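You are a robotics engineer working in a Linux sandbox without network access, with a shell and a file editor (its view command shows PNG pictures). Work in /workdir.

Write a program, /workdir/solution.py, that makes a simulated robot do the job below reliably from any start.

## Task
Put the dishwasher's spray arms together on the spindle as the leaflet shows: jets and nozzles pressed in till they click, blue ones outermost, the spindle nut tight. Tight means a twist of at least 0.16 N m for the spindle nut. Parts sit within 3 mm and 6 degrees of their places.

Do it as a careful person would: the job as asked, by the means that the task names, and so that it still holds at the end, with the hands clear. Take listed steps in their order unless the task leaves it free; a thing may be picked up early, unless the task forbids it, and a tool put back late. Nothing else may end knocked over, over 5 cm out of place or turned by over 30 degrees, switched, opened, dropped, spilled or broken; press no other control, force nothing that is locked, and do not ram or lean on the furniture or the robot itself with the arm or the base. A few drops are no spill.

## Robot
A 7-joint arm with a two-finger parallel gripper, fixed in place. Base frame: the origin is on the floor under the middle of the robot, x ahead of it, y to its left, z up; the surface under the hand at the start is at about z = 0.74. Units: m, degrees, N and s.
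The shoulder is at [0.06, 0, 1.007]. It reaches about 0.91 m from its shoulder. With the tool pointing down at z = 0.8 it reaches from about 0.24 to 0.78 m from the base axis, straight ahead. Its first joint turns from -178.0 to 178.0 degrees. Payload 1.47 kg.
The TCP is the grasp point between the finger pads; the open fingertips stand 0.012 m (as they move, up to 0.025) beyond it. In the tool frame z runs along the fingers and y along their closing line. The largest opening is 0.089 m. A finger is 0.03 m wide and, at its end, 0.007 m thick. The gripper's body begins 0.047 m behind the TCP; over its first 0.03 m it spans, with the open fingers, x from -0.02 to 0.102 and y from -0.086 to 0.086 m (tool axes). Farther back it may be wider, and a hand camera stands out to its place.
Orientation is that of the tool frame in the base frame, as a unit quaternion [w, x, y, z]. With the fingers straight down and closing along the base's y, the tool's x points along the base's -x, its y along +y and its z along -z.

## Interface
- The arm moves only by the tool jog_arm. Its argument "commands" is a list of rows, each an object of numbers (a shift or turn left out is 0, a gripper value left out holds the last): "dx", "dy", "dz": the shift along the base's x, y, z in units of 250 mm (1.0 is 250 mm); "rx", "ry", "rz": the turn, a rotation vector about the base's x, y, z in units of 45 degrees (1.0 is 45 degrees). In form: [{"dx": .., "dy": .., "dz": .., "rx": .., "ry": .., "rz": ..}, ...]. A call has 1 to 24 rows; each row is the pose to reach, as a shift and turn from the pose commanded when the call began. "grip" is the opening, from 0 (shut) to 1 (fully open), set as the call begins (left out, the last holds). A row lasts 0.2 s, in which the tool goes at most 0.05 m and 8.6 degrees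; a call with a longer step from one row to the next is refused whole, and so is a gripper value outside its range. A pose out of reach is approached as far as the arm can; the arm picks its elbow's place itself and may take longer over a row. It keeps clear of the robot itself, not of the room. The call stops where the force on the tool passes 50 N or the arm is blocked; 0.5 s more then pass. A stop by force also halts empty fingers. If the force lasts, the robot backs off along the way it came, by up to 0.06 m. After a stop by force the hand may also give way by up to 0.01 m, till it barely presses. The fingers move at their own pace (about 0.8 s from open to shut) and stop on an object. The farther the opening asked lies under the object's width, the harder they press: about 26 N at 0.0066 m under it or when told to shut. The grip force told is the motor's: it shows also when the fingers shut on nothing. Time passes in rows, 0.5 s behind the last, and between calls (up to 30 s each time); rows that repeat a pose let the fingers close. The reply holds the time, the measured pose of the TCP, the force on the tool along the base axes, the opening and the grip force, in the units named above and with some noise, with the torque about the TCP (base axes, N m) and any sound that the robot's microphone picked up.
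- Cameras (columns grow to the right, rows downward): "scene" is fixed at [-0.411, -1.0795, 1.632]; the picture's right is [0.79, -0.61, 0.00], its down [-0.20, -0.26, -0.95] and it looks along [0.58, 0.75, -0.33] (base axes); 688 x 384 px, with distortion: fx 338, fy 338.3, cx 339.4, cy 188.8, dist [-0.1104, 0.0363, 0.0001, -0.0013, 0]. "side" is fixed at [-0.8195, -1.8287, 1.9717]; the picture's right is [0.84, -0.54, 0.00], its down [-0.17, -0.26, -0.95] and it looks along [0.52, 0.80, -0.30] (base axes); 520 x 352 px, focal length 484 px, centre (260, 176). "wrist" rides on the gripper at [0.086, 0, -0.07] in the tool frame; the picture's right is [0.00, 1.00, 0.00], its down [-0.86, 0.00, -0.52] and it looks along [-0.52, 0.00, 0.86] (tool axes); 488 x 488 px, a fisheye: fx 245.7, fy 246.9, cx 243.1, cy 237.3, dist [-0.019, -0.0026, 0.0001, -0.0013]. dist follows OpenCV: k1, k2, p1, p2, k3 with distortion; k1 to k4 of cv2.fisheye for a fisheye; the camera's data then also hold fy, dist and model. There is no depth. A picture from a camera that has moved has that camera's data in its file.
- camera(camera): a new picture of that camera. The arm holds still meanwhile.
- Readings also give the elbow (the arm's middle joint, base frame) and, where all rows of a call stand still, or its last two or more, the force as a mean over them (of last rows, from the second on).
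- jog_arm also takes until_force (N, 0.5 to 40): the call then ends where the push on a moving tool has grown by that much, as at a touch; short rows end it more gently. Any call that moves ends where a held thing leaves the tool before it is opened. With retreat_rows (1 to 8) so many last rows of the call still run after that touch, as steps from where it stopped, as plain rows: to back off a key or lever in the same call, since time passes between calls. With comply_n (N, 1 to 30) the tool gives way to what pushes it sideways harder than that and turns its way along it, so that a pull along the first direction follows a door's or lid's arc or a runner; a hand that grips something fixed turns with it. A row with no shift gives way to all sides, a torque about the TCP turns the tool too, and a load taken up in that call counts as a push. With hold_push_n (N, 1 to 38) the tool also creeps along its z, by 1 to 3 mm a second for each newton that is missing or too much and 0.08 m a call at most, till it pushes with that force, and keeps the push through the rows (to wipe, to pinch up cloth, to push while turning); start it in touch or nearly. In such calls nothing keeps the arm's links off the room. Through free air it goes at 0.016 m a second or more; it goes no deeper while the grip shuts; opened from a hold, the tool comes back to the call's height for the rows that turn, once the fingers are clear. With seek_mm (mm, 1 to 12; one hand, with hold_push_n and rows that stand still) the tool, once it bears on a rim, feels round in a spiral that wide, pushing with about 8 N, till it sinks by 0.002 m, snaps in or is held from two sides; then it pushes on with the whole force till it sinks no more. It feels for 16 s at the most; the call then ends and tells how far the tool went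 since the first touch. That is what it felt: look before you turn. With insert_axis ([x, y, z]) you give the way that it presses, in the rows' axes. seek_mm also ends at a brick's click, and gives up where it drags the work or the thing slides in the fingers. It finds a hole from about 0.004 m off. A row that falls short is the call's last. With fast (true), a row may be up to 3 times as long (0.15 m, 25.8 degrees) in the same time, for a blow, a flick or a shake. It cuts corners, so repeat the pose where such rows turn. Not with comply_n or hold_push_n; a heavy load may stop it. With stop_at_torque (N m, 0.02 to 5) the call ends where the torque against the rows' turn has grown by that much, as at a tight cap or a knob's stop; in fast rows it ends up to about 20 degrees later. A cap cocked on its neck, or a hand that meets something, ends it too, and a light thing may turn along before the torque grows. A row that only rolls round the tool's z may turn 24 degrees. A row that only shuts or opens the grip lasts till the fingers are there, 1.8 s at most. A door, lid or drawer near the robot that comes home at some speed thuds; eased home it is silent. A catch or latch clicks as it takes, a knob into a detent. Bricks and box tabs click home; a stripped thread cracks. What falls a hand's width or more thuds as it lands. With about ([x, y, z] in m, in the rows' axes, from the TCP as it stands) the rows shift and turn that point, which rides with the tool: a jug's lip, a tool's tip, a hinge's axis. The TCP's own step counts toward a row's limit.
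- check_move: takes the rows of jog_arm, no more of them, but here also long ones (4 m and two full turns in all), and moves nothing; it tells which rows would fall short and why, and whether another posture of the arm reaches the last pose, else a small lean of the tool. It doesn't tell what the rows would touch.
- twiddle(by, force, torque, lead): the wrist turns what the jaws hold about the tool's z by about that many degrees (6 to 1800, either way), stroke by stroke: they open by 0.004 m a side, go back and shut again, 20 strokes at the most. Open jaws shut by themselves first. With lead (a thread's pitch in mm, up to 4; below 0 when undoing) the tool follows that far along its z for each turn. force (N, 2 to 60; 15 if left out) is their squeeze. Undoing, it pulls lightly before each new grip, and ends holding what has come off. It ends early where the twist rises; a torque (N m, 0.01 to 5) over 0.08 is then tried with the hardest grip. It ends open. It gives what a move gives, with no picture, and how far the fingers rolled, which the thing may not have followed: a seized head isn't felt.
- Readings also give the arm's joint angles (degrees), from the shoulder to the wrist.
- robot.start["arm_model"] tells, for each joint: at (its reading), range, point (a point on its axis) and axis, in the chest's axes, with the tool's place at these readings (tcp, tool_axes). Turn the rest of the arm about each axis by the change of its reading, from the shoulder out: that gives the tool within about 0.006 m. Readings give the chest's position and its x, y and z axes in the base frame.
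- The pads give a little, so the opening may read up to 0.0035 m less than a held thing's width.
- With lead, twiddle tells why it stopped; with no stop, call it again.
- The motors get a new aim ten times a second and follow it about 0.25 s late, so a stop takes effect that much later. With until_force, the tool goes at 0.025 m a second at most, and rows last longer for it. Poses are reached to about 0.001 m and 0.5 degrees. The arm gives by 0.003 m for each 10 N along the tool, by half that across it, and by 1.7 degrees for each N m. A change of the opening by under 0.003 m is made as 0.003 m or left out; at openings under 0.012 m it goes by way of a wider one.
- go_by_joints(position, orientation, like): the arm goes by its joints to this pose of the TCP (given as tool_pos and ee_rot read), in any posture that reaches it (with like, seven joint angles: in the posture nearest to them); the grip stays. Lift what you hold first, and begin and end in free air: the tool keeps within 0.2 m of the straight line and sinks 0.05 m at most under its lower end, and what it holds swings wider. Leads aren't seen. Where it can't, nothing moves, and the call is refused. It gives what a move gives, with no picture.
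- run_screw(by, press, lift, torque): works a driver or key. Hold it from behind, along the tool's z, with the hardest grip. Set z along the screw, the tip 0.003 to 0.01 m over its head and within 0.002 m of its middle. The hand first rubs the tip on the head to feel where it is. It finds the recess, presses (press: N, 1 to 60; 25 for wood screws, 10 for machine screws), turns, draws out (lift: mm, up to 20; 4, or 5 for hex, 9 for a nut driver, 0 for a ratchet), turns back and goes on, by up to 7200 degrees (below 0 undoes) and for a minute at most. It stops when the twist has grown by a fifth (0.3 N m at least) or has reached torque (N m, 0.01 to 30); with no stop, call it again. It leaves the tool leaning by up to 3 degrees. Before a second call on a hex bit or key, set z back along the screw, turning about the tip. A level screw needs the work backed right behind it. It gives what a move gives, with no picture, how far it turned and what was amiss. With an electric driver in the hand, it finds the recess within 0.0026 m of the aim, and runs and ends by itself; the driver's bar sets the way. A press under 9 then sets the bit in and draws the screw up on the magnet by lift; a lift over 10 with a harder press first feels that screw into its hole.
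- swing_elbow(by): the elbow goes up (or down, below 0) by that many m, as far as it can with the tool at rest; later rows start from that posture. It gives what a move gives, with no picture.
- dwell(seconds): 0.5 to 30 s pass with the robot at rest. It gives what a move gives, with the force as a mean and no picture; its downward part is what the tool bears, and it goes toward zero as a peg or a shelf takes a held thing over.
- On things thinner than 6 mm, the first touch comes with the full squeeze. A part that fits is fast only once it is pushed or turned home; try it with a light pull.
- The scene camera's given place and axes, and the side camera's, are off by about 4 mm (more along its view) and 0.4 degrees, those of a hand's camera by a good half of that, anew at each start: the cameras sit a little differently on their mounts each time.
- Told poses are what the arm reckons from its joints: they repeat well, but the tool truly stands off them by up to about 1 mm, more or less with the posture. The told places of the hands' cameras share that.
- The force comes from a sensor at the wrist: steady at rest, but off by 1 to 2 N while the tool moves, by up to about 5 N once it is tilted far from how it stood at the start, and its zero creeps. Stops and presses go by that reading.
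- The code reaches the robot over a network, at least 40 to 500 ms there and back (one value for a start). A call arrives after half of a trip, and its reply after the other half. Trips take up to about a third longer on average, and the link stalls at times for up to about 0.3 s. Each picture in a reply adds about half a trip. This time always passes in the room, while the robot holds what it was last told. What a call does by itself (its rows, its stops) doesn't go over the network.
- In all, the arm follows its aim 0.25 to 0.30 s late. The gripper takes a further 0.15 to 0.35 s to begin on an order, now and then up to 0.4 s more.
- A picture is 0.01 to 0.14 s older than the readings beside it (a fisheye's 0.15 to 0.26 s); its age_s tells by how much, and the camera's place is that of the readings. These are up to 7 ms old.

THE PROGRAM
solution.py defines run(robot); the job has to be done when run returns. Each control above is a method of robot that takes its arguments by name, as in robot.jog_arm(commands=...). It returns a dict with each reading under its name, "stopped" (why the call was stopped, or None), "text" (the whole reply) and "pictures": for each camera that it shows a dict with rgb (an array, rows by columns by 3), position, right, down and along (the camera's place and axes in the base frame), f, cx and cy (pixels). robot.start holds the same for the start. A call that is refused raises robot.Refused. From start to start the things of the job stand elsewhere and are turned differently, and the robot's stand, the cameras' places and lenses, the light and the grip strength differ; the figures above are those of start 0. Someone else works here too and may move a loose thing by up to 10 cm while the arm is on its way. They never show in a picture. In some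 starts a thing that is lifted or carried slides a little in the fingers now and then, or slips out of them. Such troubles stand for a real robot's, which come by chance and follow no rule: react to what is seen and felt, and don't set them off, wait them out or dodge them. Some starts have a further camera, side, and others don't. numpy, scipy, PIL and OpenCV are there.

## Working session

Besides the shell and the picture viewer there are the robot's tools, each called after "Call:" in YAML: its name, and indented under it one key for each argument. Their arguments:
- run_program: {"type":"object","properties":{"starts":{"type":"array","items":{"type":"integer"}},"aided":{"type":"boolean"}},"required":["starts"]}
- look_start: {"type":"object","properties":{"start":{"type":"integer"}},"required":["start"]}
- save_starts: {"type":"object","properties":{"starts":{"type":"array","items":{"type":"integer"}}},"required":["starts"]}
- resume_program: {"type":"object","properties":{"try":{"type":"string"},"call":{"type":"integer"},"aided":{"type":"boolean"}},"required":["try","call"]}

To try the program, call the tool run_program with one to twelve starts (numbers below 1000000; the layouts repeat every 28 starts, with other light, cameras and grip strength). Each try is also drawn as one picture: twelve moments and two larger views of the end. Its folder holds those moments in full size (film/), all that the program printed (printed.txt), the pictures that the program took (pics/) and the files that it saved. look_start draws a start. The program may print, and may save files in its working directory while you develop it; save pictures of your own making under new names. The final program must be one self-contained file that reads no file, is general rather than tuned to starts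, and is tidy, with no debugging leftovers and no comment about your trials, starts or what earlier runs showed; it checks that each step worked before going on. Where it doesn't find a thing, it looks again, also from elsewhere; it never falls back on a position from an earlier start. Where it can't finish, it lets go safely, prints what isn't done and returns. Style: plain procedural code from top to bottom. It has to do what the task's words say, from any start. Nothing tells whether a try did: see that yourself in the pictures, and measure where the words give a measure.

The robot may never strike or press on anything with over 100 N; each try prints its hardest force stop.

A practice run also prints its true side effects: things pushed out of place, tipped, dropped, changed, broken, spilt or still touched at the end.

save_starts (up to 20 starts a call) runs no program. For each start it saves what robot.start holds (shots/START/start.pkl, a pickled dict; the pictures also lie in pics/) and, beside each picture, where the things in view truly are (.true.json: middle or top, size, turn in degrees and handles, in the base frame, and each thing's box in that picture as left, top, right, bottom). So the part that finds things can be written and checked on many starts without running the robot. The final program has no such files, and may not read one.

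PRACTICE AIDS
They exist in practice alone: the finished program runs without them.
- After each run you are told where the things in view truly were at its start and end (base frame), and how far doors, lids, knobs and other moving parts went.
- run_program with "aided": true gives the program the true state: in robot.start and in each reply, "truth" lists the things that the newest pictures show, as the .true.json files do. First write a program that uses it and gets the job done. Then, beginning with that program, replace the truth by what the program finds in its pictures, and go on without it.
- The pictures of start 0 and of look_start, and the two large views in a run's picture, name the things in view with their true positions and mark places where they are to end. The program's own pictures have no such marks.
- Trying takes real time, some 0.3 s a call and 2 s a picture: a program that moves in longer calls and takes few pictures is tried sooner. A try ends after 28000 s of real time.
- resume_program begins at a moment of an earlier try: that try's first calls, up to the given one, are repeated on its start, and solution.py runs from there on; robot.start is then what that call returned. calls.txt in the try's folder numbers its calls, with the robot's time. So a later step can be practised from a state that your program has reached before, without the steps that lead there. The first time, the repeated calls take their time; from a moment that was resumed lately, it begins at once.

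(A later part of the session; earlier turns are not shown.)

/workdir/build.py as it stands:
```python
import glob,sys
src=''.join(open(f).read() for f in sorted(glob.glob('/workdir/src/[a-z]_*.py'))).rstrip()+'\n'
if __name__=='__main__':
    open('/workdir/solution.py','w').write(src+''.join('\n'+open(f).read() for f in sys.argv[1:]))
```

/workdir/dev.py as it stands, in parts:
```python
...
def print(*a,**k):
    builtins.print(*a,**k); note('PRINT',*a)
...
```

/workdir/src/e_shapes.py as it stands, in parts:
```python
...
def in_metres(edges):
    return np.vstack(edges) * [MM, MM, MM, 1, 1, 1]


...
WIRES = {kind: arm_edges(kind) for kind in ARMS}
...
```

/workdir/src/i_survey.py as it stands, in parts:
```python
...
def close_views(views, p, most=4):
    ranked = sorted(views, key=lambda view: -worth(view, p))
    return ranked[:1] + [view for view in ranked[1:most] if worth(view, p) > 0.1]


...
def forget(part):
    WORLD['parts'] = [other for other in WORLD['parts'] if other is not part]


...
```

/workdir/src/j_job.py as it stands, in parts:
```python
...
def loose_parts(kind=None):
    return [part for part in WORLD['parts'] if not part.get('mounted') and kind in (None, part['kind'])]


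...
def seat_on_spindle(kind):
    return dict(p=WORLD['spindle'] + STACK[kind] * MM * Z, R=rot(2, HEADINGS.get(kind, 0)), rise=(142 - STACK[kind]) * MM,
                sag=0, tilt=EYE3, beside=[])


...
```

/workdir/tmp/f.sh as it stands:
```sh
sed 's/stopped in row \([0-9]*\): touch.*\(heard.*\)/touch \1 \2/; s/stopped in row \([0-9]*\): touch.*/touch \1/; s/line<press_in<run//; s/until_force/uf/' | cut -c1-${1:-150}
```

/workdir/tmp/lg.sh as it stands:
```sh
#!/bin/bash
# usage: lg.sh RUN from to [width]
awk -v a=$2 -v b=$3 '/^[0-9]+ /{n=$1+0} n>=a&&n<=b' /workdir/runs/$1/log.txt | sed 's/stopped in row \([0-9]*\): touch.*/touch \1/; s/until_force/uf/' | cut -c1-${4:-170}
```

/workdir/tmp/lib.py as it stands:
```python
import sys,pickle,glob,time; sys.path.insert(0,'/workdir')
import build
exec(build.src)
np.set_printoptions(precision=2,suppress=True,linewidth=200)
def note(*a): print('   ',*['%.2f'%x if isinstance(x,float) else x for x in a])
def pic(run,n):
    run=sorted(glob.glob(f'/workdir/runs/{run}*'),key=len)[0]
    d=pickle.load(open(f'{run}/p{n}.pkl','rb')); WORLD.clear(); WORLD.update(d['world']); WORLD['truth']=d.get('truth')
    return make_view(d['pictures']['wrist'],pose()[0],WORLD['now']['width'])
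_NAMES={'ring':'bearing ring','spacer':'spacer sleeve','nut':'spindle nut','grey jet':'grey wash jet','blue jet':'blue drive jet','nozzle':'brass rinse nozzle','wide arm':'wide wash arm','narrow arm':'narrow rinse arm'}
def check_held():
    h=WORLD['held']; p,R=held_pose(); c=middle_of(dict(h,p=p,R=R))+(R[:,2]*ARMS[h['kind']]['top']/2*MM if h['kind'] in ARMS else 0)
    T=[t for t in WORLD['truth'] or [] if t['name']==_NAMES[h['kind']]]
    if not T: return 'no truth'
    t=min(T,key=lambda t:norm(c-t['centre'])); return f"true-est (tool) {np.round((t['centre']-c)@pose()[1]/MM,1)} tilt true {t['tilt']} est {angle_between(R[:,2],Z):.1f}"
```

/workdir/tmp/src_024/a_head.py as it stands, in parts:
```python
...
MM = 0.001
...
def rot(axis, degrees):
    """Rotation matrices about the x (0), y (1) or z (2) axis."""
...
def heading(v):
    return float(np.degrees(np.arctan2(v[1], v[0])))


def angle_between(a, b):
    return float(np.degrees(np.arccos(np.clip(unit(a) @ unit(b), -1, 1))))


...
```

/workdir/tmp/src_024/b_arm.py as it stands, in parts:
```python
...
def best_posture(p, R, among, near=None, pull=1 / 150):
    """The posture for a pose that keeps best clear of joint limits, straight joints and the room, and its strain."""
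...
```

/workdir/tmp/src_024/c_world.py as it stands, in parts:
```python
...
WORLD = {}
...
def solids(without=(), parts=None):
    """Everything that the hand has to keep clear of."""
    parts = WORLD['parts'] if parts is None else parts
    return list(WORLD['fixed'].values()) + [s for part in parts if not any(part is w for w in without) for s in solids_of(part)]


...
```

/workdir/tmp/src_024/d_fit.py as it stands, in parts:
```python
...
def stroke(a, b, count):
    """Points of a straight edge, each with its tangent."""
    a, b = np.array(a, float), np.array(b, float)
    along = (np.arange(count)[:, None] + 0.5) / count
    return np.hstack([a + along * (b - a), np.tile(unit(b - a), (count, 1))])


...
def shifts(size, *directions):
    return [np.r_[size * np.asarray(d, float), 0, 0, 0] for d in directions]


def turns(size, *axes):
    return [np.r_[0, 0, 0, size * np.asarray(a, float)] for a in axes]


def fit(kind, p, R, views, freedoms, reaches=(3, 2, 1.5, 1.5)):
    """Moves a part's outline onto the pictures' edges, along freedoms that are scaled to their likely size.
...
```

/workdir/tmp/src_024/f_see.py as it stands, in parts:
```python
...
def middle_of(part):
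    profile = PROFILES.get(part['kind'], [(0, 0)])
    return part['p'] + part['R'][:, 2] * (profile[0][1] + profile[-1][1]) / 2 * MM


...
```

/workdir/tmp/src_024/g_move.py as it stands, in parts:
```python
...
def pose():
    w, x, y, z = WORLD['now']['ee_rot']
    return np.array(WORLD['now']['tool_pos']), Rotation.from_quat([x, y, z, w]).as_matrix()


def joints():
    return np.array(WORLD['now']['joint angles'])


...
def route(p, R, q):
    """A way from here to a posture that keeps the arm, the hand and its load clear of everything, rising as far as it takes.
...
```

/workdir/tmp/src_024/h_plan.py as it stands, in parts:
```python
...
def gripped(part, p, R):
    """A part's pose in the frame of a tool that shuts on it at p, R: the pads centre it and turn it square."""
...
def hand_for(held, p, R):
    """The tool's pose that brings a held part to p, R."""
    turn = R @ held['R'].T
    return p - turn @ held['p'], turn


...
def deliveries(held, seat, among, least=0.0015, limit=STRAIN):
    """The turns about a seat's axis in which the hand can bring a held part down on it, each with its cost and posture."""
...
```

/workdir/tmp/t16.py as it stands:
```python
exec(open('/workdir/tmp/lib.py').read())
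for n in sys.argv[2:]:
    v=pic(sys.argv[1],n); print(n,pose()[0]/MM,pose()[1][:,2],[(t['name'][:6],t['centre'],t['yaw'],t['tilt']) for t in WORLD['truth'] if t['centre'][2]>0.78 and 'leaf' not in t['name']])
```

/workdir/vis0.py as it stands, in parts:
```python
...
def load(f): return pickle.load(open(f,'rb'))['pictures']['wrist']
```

```bash
cd /workdir && python3 - <<'E'
import json,pickle,cv2,numpy as np,glob
for n in ('scene','wrist','side'):
  for t in json.load(open(f'/workdir/shots/23/pics/000_{n}.true.json'))['things']:
    if 'leaf' in t['name'] or 'nozzle' in t['name']: print(n,t['name'],t['centre'],t['size'],t['yaw'],t['tilt'])
E
grep PIC runs/025_start23/log.txt | head -12; cat tmp/m2.py; python3 tmp/m2.py 025_start23 0,0,488 488 2 12 14
```

```text
scene brass rinse nozzle [0.866, 0.184, 0.747] [0.015, 0.015, 0.023] 67.0 90
scene brass rinse nozzle [0.709, 0.355, 0.747] [0.015, 0.015, 0.023] -69.0 90
scene brass rinse nozzle [0.453, 0.212, 0.747] [0.015, 0.015, 0.023] -168.0 90
scene brass rinse nozzle [0.594, 0.028, 0.747] [0.015, 0.015, 0.023] -118.0 90
wrist brass rinse nozzle [0.866, 0.184, 0.747] [0.015, 0.015, 0.023] 67.0 90
wrist brass rinse nozzle [0.709, 0.355, 0.747] [0.015, 0.015, 0.023] -69.0 90
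wrist brass rinse nozzle [0.453, 0.212, 0.747] [0.015, 0.015, 0.023] -168.0 90
wrist brass rinse nozzle [0.594, 0.028, 0.747] [0.015, 0.015, 0.023] -118.0 90
side brass rinse nozzle [0.866, 0.184, 0.747] [0.015, 0.015, 0.023] 67.0 90
side brass rinse nozzle [0.709, 0.355, 0.747] [0.015, 0.015, 0.023] -69.0 90
side brass rinse nozzle [0.453, 0.212, 0.747] [0.015, 0.015, 0.023] -168.0 90
side brass rinse nozzle [0.594, 0.028, 0.747] [0.015, 0.015, 0.023] -118.0 90
3 PIC first_look<run<_run cpu 1
5 PIC first_look<run<_run cpu 1
8 PIC look<scan<run cpu 1
10 PIC look<scan<run cpu 1
12 PIC look<scan<run cpu 1
14 PIC look<scan<run cpu 1
16 PIC look<scan<run cpu 1
18 PIC look<scan<run cpu 1
20 PIC look<scan<run cpu 1
22 PIC look<scan<run cpu 1
25 PIC look<take<fetch cpu 14
28 PIC look<take<fetch cpu 15
import sys,glob,pickle,cv2,numpy as np
run=sorted(glob.glob(f'/workdir/runs/{sys.argv[1]}*'),key=len)[0]; x,y,s=map(int,sys.argv[2].split(',')); out=int(sys.argv[3]); cols=int(sys.argv[4]); ims=[]
for n in sys.argv[5:]:
    im=pickle.load(open(f'{run}/p{n}.pkl','rb'))['pictures']['wrist']['rgb']
    im=cv2.resize(np.ascontiguousarray(im[y:y+s,x:x+s,::-1]),(out,out),interpolation=cv2.INTER_CUBIC); cv2.putText(im,n,(5,18),0,0.6,(0,0,255),2); ims.append(im)
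while len(ims)%cols: ims.append(ims[0]*0)
cv2.imwrite('/workdir/tmp/a.png',np.vstack([np.hstack(ims[r:r+cols]) for r in range(0,len(ims),cols)]))
```

View /workdir/tmp/a.png

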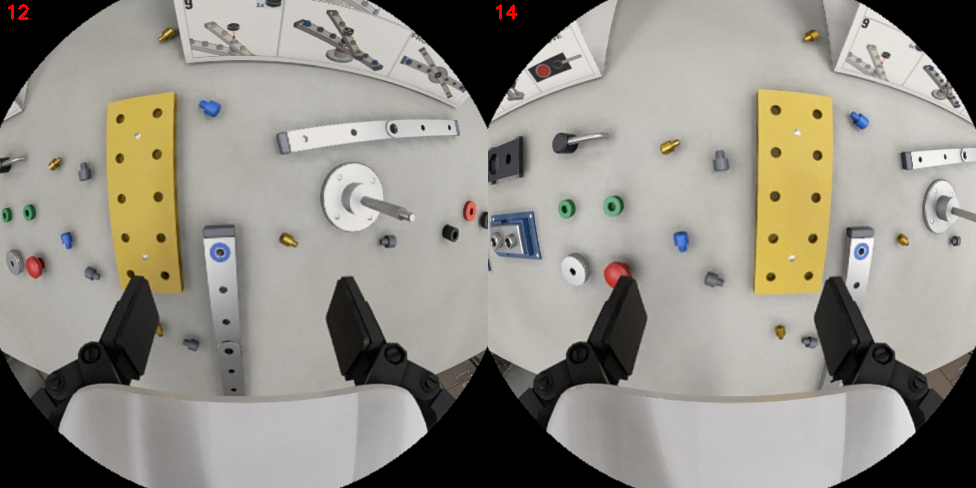

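```bash
cd /workdir && cat > tmp/t53.py <<'E'
exec(open('/workdir/tmp/lib.py').read())
def note(*a): pass
W=pickle.load(open('tmp/worlds.pkl','rb'))
for run in sys.argv[1:]:
    ns=[l.split()[0] for l in open(f'runs/{run}/log.txt') if 'PIC look<scan' in l][:8]
    k=int(run.split('start')[1])
    views=[pic(run,n) for n in ns]
    c,RL,_,_=W[k]['fixed']['leaflet']; p=c-RL@[0.045,0,0.15]; R=RL@rot(1,-30)
    out=[]
    for s in (1,-1):
        WIRES['l']=in_metres([stroke([0,-200,0],[0,200,0],40),stroke([0,s*210,5],[0,s*210,200],40)])
        p2,R2,sup=fit('l',p+0.003*Z,RL,close_views(views,p+s*0.2*Y,3),shifts(3*MM,X,Y)+shifts(2*MM,Z)+turns(1,Z)+turns(3,Y),(6,4,3,2,1.5))
        out.append(f"{(p2-p)/MM} lean {angle_between(R2[:,2],Z):.1f} yaw {heading(R2[:,1])-90:.1f} s {sup:.2f}")
    print(run,(p-W[k]['spindle'])/MM,*out,sep=' | ')
E
python3 tmp/t53.py 025_start23 025_start17 025_start25 025_start21 025_start13 023_start0 023_start8 023_start7 023_start6 024_start12
```

```text
025_start23 | [170.  -2.   0.] | [-2.19  2.38  4.62] lean 29.6 yaw 0.1 s 1.00 | [-1.83  2.03  4.11] lean 28.9 yaw 0.1 s 0.97
025_start17 | [168.   2.   0.] | [-0.26 -1.55  4.67] lean 29.7 yaw 0.1 s 1.00 | [-1.   -2.13  4.27] lean 30.0 yaw 0.0 s 1.00
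025_start25 | [168.   0.   0.] | [0.06 1.15 4.99] lean 29.4 yaw 0.2 s 1.00 | [-0.76 -0.13  4.64] lean 29.6 yaw 0.1 s 1.00
025_start21 | [152.  90.   0.] | [-2.24 -0.29  7.11] lean 28.8 yaw 2.5 s 1.00 | [-0.83 -0.16  4.66] lean 31.3 yaw 2.6 s 0.99
025_start13 | [166.  28.   0.] | [-2.32  1.35  4.92] lean 29.4 yaw 0.1 s 1.00 | [-1.1   0.91  3.02] lean 29.7 yaw 0.1 s 1.00
023_start0 | [ 156. -108.    0.] | [ 3.05 -1.85  4.94] lean 29.7 yaw -1.1 s 0.88 | [ 4.7  -2.56  3.22] lean 29.3 yaw -1.4 s 1.00
023_start8 | [134.  -6.   0.] | [-1.71 -4.14  5.08] lean 29.7 yaw -5.5 s 1.00 | [ 2.11 -1.57 -3.64] lean 31.2 yaw -5.5 s 0.95
023_start7 | [158. -56.   0.] | [-1.56 -0.65  5.12] lean 29.4 yaw 3.5 s 1.00 | [-0.93 -1.52  3.76] lean 29.2 yaw 3.4 s 1.00
023_start6 | [158.  34.   0.] | [-1.73 -2.31  4.97] lean 29.9 yaw 1.4 s 0.99 | [-0.89 -3.29  4.77] lean 29.7 yaw 1.4 s 1.00
024_start12 | [122.  26.   0.] | [-0.91  1.16  3.69] lean 29.3 yaw -6.0 s 1.00 | [-0.72  0.73  4.77] lean 29.5 yaw -6.1 s 0.97
```

```bash
cd /workdir && for r in 025_start18 025_start24; do grep -B7 -A2 "no clear way" runs/$r/log.txt | grep -v true-est | tmp/f.sh 170; echo; done; grep -B7 -A2 "met something" runs/025_start25/log.txt | tmp/f.sh 170
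```

```text
    arm again 0.84
140 300s line<take<fetch  [ 466.8 -200.6  804.3] e[-0.3 -0.   0.1] F[0.6, 0.4, -0.7] w50.0  
141 303s line<take<fetch {'uf': 5} [ 467.5 -200.9  768.8] e[ 0.4 -0.3 -0.4] F[0.5, 0.4, -0.5] w50.0  
142 PIC look<take<fetch cpu 57
    beside 0.78 [-0.34 -0.18 -0.5 ] 0.00
143 305s grip<take<fetch  [ 467.4 -200.9  768.9] e[ 0.3 -0.3 -0.3] F[0.2, 0.4, -0.2] w36.0  
144 307s line<take<fetch  [ 466.8 -200.3  799.8] e[-0.3  0.3  0.6] F[0.3, 0.4, -3.2] w36.0  
    PRINT wide arm: there is no clear way
145 311s recover<run<_run {'seconds': 1} [ 466.8 -200.3  799.7] e F[0.5, 0.5, -3.2] w36.0  
146 313s line<recover<run  [ 466.9 -200.5  829.3] e[ 0.1 -0.2 -0.4] F[0.5, 0.7, -3.2] w36.0  
--
    arm again 0.85
173 382s line<take<fetch  [ 464.1 -195.1  803.9] e[ 0.4 -0.4 -0.3] F[0.8, 0.7, -0.6] w50.0  
174 385s line<take<fetch {'uf': 5} [ 464.1 -195.   769.3] e[ 0.4 -0.3  0.1] F[0.9, 0.7, -0.6] w50.0  
175 PIC look<take<fetch cpu 86
    beside 0.80 [-0.28 -0.26 -0.28] 0.00
176 387s grip<take<fetch  [ 464.  -195.   769.4] e[ 0.3 -0.3  0.2] F[0.7, 1.0, -0.3] w36.0  
177 389s line<take<fetch  [ 463.1 -194.6  799.7] e[-0.6  0.1  0.5] F[0.9, 0.6, -3.5] w36.0  
    PRINT wide arm: there is no clear way
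178 392s recover<run<_run {'seconds': 1} [ 463.3 -194.6  799.7] e F[1.0, 0.7, -3.1] w36.0  
179 394s line<recover<run  [ 463.5 -195.   829.3] e[ 0.2 -0.4 -0.4] F[1.0, 0.6, -3.3] w36.0  

    arm again 0.90
76 152s line<take<fetch  [ 409.4 -259.6  804.2] e[ 0.5  0.4 -0. ] F[0.0, -0.1, -0.1] w50.5  
77 155s line<take<fetch {'uf': 5} [ 408.9 -260.3  769. ] e[ 0.  -0.3 -0.2] F[-0.2, -0.2, 0.2] w50.5  
78 PIC look<take<fetch cpu 37
    beside 0.84 [-0.03 -0.18 -0.13] 0.00
79 157s grip<take<fetch  [ 408.9 -260.2  769. ] e[ 0.  -0.2 -0.2] F[-0.4, 0.3, 1.0] w35.9  
80 158s line<take<fetch  [ 408.7 -259.8  799.7] e[-0.2  0.2  0.5] F[0.2, 0.0, -2.5] w35.9  
    PRINT wide arm: there is no clear way
81 162s recover<run<_run {'seconds': 1} [ 408.8 -260.   799.7] e F[0.0, -0.2, -2.7] w35.9  
82 164s line<recover<run  [ 408.6 -259.9  829.5] e[-0.2  0.1 -0.2] F[0.0, -0.2, -2.6] w35.9  

99 206s line<travel<take  [651.2 -53.6 940.3] e[0.3 0.1 0.3] F[-0.6, 0.4, 0.4] w38.8  
100 208s by_joints<travel<take  [ 726.6 -142.   860.4] e[ 0.6 -0.5  0.4] F[-0.7, 0.2, 0.5] w38.8   q[-10.  61.  -2.  40.  -3.  86. -87.]
101 209s line<travel<take  [ 725.6 -141.2  828.9] e[-0.4  0.3 -0.2] F[-0.5, 0.3, 0.2] w38.8  
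102 PIC look<take<fetch cpu 39
    arm again 0.88
103 211s line<take<fetch  [ 725.1 -140.2  803.7] e[ 0.1  0.4 -0.4] F[-0.5, 0.3, 0.2] w38.8  
104 213s line<take<fetch {'uf': 5} [ 726.1 -140.8  781.3] e[ 1.1 -0.2 12.2] F[-1.5, 0.2, 2.0] w38.8 touch 8
    PRINT narrow arm: the hand met something on its way down to the narrow arm
105 215s recover<run<_run {'seconds': 1} [ 725.4 -140.8  781.7] e F[-1.3, -0.1, 3.0] w38.8  
106 217s line<recover<run  [ 725.3 -140.5  810.9] e[-0.1  0.3 -0.8] F[-1.0, 0.4, 0.5] w38.8  
```

```bash
cd /workdir && cat > tmp/t54.py <<'E'
exec(open('/workdir/tmp/lib.py').read())
def note(*a): pass
v=pic('025_start24',78)
part=loose_parts('wide arm')[0]; print(WORLD['spindle'],part['p'],heading(part['R'][:,0]))
forget(part); WORLD['held']=held=dict(gripped(part,*pose()),width=0.036)
p,R=pose(); q=best_posture(p+0.03*Z,R,solids(),joints(),1/10)[0]
WORLD['now']=dict(WORLD['now'],tool_pos=list(p+0.03*Z),width=0.036); WORLD['now']['joint angles']=q; print(q)
seat=seat_on_spindle('wide arm'); ways=deliveries(held,seat,solids(),-0.0005,13)
for c,R,q in ways:
    print(c,q); pp,RR=hand_for(held, seat['p'] + seat['rise'] * Z, R)
    try: print(route(pp,RR,q))
    except Trouble as t: print(t)
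    for z in (0.86,0.9,0.94,1.0,1.06):
        print(z,best_posture(np.r_[p[:2],z],pose()[1],solids(),joints(),1/10),best_posture(np.r_[pp[:2],z],RR,solids(),q,1/10))
v=pic('025_start25',102)
part=loose_parts('narrow arm')[0]; print(WORLD['spindle'],part['p'],heading(part['R'][:,0]),pose())
for t in WORLD['truth']: print(t['name'],t['centre'],t['yaw'],t['tilt'])
E
python3 tmp/t54.py; python3 tmp/m2.py 025_start25 0,0,488 700 1 102
```

```text
[ 0.65 -0.16  0.74] [ 0.43 -0.26  0.74] 174.5473611229859
[ 24.62  12.89 -60.09 144.91  77.48  23.06 -99.  ]
0.002291192059980072 [ -3.36  27.39  -1.75  92.5  -27.82  60.93  99.  ]
there is no clear way
0.86 (array([  60.15,   27.07, -100.93,  145.13,   72.83,   41.55,  -90.  ]), 2.330247399026228) (array([ -3.1 ,  31.09,  -2.57,  95.27, -29.19,  54.96, 102.  ]), 0.0020116463679291387)
0.9 (array([-14.61, -12.99, -25.56, 149.02,  22.11,  23.77, -54.  ]), 0.41767010545367383) (array([ -1.58,  28.12,  -4.05,  93.3 , -26.99,  59.26,  99.  ]), 0.00351409606751809)
0.94 (array([-19.53, -17.78, -21.34, 146.38,  15.93,  30.81, -48.  ]), 0.11940136163787) (array([  0.41,  25.84,  -6.16,  90.37, -24.88,  63.85,  96.  ]), 0.007761645454342629)
1.0 (array([-21.27, -22.87, -19.55, 140.45,  10.46,  41.21, -42.  ]), 0.1094374799534236) (array([ -0.94,  23.69,  -3.99,  83.83, -24.55,  72.08,  93.  ]), 0.003316124001804376)
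1.06 (array([-23.05, -25.14, -17.28, 132.58,   8.82,  51.24, -39.  ]), 0.097870001291635) (array([ -2.92,  23.58,  -0.84,  74.41, -24.89,  81.19,  90.  ]), 0.000738995426969042)
0.04598463685031172 [ -19.95   40.95   -7.99   69.     27.63   83.22 -123.  ]
there is no clear way
0.86 (array([  60.15,   27.07, -100.93,  145.13,   72.83,   41.55,  -90.  ]), 2.330247399026228) (array([ -18.67,   43.53,   -9.23,   73.03,   29.4 ,   77.48, -126.  ]), 0.04156842714461782)
0.9 (array([-14.61, -12.99, -25.56, 149.02,  22.11,  23.77, -54.  ]), 0.41767010545367383) (array([ -21.04,   41.25,   -6.1 ,   70.14,   26.62,   81.51, -123.  ]), 0.03830961494283514)
0.94 (array([-19.53, -17.78, -21.34, 146.38,  15.93,  30.81, -48.  ]), 0.11940136163787) (array([ -23.37,   39.94,   -2.93,   65.82,   24.27,   86.19, -120.  ]), 0.039683095910194796)
1.0 (array([-21.27, -22.87, -19.55, 140.45,  10.46,  41.21, -42.  ]), 0.1094374799534236) (array([ -23.02,   40.49,   -4.79,   55.4 ,   25.34,   95.69, -117.  ]), 0.04147751173055222)
1.06 (array([-23.05, -25.14, -17.28, 132.58,   8.82,  51.24, -39.  ]), 0.097870001291635) (array([ -25.24,   47.94,   -3.03,   32.95,   25.81,  109.43, -111.  ]), 4.839930420986991)
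[ 0.65 -0.05  0.74] [ 0.72 -0.16  0.74] 76.26272144991934 (array([ 0.73, -0.14,  0.83]), array([[ 0.23,  0.96, -0.13],
       [ 0.97, -0.24, -0.06],
       [-0.09, -0.11, -0.99]]))
bearing ring [0.65, -0.056, 0.78] 20.0 0
wide wash arm [0.651, -0.055, 0.797] -90.0 0
spacer sleeve [0.65, -0.055, 0.821] -25.0 0
narrow rinse arm [0.718, -0.159, 0.749] -104.0 0
grey wash jet [0.515, -0.009, 0.749] -96.0 90
blue drive jet [0.483, -0.157, 0.749] -38.0 90
brass rinse nozzle [0.556, -0.02, 0.747] -12.0 90
spindle nut [0.571, -0.271, 0.749] 16.0 0
spray arm leaflet [0.914, -0.055, 0.873] -90.0 0
```

View /workdir/tmp/a.png

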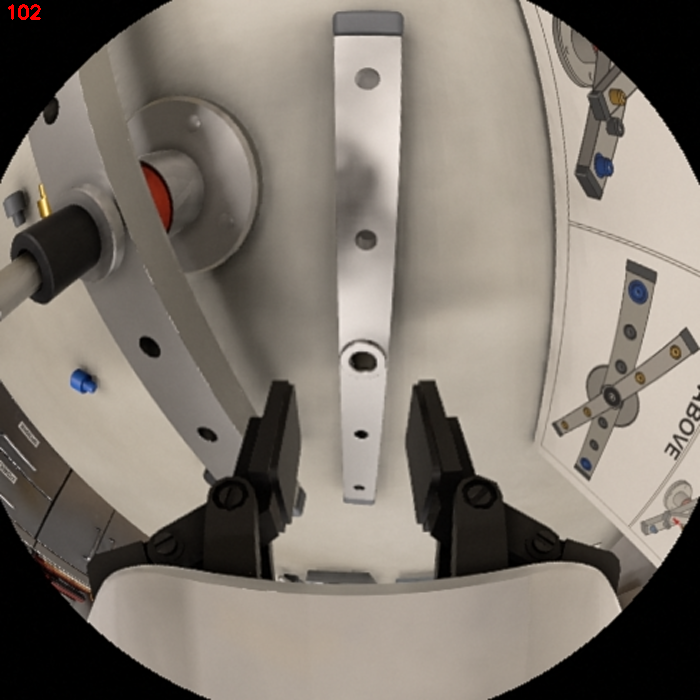

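```bash
cd /workdir && python3 - <<'E'
import glob,re,collections
need={'ring':1,'grey jet':4,'blue jet':2,'spacer':1,'nozzle':4,'nut':1,'wide arm':1,'narrow arm':1}
low=[]
for f in sorted(glob.glob('runs/02[3-6]_*/log.txt')):
    L=open(f).read().split('STEP')[0].split('\n'); c=collections.defaultdict(list)
    for l in L:
        m=re.match(r'\s+([a-z ]+) (\[.*\]) Rz (\S+) m (\S+)',l)
        if m: c[m[1]].append((m[2],m[3],float(m[4])))
    for k,n in need.items():
        if len(c[k])!=n: print(f.split('/')[1],k,c[k])
        elif 'arm' not in k: low+= [(x[2],k,f.split('/')[1]) for x in c[k]]
print(sorted(low)[:14])
E
for r in runs/023_start{0,2,4,5,7,9,10,11}; do echo $r $(grep "^    arm " $r/log.txt | tail -2 | awk '{print $2,$4,$(NF-2),$(NF-3)}'); done; tmp/lg.sh 023_start6 380 560 | grep -B9 -m1 "met something" | tmp/f.sh 150
```

```text
024_start14 nut [('[ -74. -254.    9.]', '1.00', 1.61), ('[-425.  -21.   16.]', '-0.01', 1.17)]
[(1.13, 'grey jet', '025_start15'), (1.15, 'grey jet', '024_start16'), (1.16, 'grey jet', '023_start3'), (1.2, 'nozzle', '025_start18'), (1.21, 'nozzle', '025_start20'), (1.24, 'grey jet', '023_start1'), (1.26, 'nozzle', '025_start21'), (1.28, 'nut', '025_start18'), (1.29, 'grey jet', '025_start22'), (1.3, 'nozzle', '026_start21'), (1.31, 'grey jet', '025_start13'), (1.32, 'grey jet', '025_start18'), (1.32, 'grey jet', '026_start13'), (1.34, 'nozzle', '024_start16')]
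runs/023_start0 narrow 0.84 59.69 0.11] wide 0.75 [ 89.30
runs/023_start2 narrow 0.84 59.82 -0.28] wide 0.77 88.84 -0.03]
runs/023_start4 narrow 0.81 59.90 -0.25] wide 0.77 91.69 ]
runs/023_start5 narrow 0.83 60.32 0.17] wide 0.75 90.69 0.55]
runs/023_start7 narrow 0.80 59.78 -0.12] wide 0.76 [ 88.37
runs/023_start9 narrow 0.79 59.98 -0.17] wide 0.77 88.44 -0.14]
runs/023_start10 narrow 0.78 62.35 -0.06] wide 0.74 89.40 0.21]
runs/023_start11 narrow 0.78 60.34 ] wide 0.73 [ 88.88
380 673s line<travel<take  [ 697.9  309.  1000.8] e[0.7 0.1 0.8] F[-1.1, 3.8, -3.5] w37.7  
381 676s by_joints<travel<take  [603.6 384.6 939.5] e[-0.3  0.9 -0.5] F[1.1, 0.1, -0.1] w37.7   q[ 24.  44.  21.  59. -15.  78.  45.]
382 678s line<travel<take  [603.5 383.6 825.8] e[-0.4 -0.1 -0. ] F[0.2, 0.3, -0.8] w37.7  
383 PIC look<take<move_aside cpu 62
384 679s line<take<move_aside  [603.5 383.1 800.3] e[-0.1  0.2 -0.5] F[0.6, 0.4, -0.5] w37.7  
385 682s line<take<move_aside {'uf': 5} [603.8 383.9 772.9] e[0.2 1.  7.1] F[0.5, -0.2, -0.1] w37.7 touch 9
    PRINT nozzle: the hand met something on its way down to the nozzle
```

```bash
cd /workdir && grep "TAKE\|met some\|PIC look<take\|touch" runs/023_start6/log.txt | tail -22 | tmp/f.sh 150; python3 tmp/t16.py 023_start6 383 >/dev/null; python3 - <<'E'
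exec(open('/workdir/tmp/lib.py').read())
v=pic('023_start6',383); print(pose())
for t in WORLD['truth']: 
    if abs(t['centre'][1]-0.38)<0.1: print(t['name'],t['centre'],t['yaw'],t['tilt'])
for p in loose_parts(): print(p['kind'],middle_of(p)/MM,p['R'][:,2],p.get('merit'))
E
python3 tmp/m2.py 023_start6 124,160,240 480 1 383
```

```text
    PRINT nozzle: the hand met something on its way down to the nozzle
    TAKE nozzle [613.29 383.2  747.51] axis [-0.04 -1.   -0.  ] tool [ 0.09 -0.   -1.  ] total 0.48 False
442 PIC look<take<move_aside cpu 69
444 772s line<take<move_aside {'uf': 5} [613.  383.6 773.4] e[0.7 1.  6.3] F[0.8, -0.2, 0.2] w36.5 touch 9
    PRINT nozzle: the hand met something on its way down to the nozzle
    TAKE nozzle [614.02 383.08 747.49] axis [-0.05 -1.   -0.02] tool [-0.  0. -1.] total 1.04 False
470 PIC look<take<move_aside cpu 73
472 815s line<take<move_aside {'uf': 5} [604.4 383.9 772.7] e[0.6 1.5 6.9] F[0.6, -0.3, 0.1] w37.1 touch 9
    PRINT nozzle: the hand met something on its way down to the nozzle
    TAKE nozzle [613.33 383.37 747.52] axis [-0.03 -1.   -0.01] tool [ 0.77 -0.02 -0.64] total 4.66 False
501 PIC look<take<move_aside cpu 78
504 PIC look<take<move_aside cpu 78
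510 872s line<lay_down<move_aside {'uf': 5} [490.7 333.6 768.8] e[0.1 0.4 1.1] F[-0.6, 1.8, -2.4] w22.9 touch 11
    TAKE nozzle [500.22 333.56 746.58] axis [ 0. -1. -0.] tool [ 0. -0. -1.] total 2.17 False
515 PIC look<take<fetch cpu 79
518 PIC look<take<fetch cpu 79
527 899s  {'uf': 8} [575.1  93.  863.3] e[ 1.2 -0.5 17.8] F[-0.9, 2.0, -0.6] w14.8 touch 9
532 906s  {'uf': 8} [584.3  88.8 863.1] e[ 1.5  0.  15.6] F[-0.3, 2.4, -0.2] w14.8 touch 11
533 910s  {'uf': 21} [586.2  86.9 849.8] e[ 1.9 -1.9 26.7] F[-1.7, 1.4, 3.5] w14.8 touch 16
536 914s  {'uf': 4} [583.7  90.8 864.7] e[-3.  -6.2 -0.1] F[-1.1, 1.9, -3.3] w14.8 touch 3
548 938s line<push_home<press_in {'uf': 30} [599.6  76.4 859.1] e[ 8.4 -4.7 49.7] F[-1.3, -2.1, 7.6] w0.0 touch 15
549 942s line<push_home<press_in {'uf': 37} [611.1  71.1 858.5] e[11.5 -5.3 44.4] F[-0.3, -2.2, 7.4] w0.0 touch 18
(array([0.6 , 0.38, 0.83]), array([[ 1.  , -0.05,  0.  ],
       [-0.05, -1.  , -0.  ],
       [ 0.  , -0.  , -1.  ]]))
blue drive jet [0.653, 0.344, 0.805] 145.0 0
grey wash jet [0.652, 0.294, 0.805] 143.0 0
brass rinse nozzle [0.613, 0.384, 0.747] 87.0 90
nozzle [613.91 383.15 747.41] [-0.05 -1.   -0.02] 1.5772332070865858
nut [501.35  13.44 748.87] [ 0. -0.  1.] 0
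```

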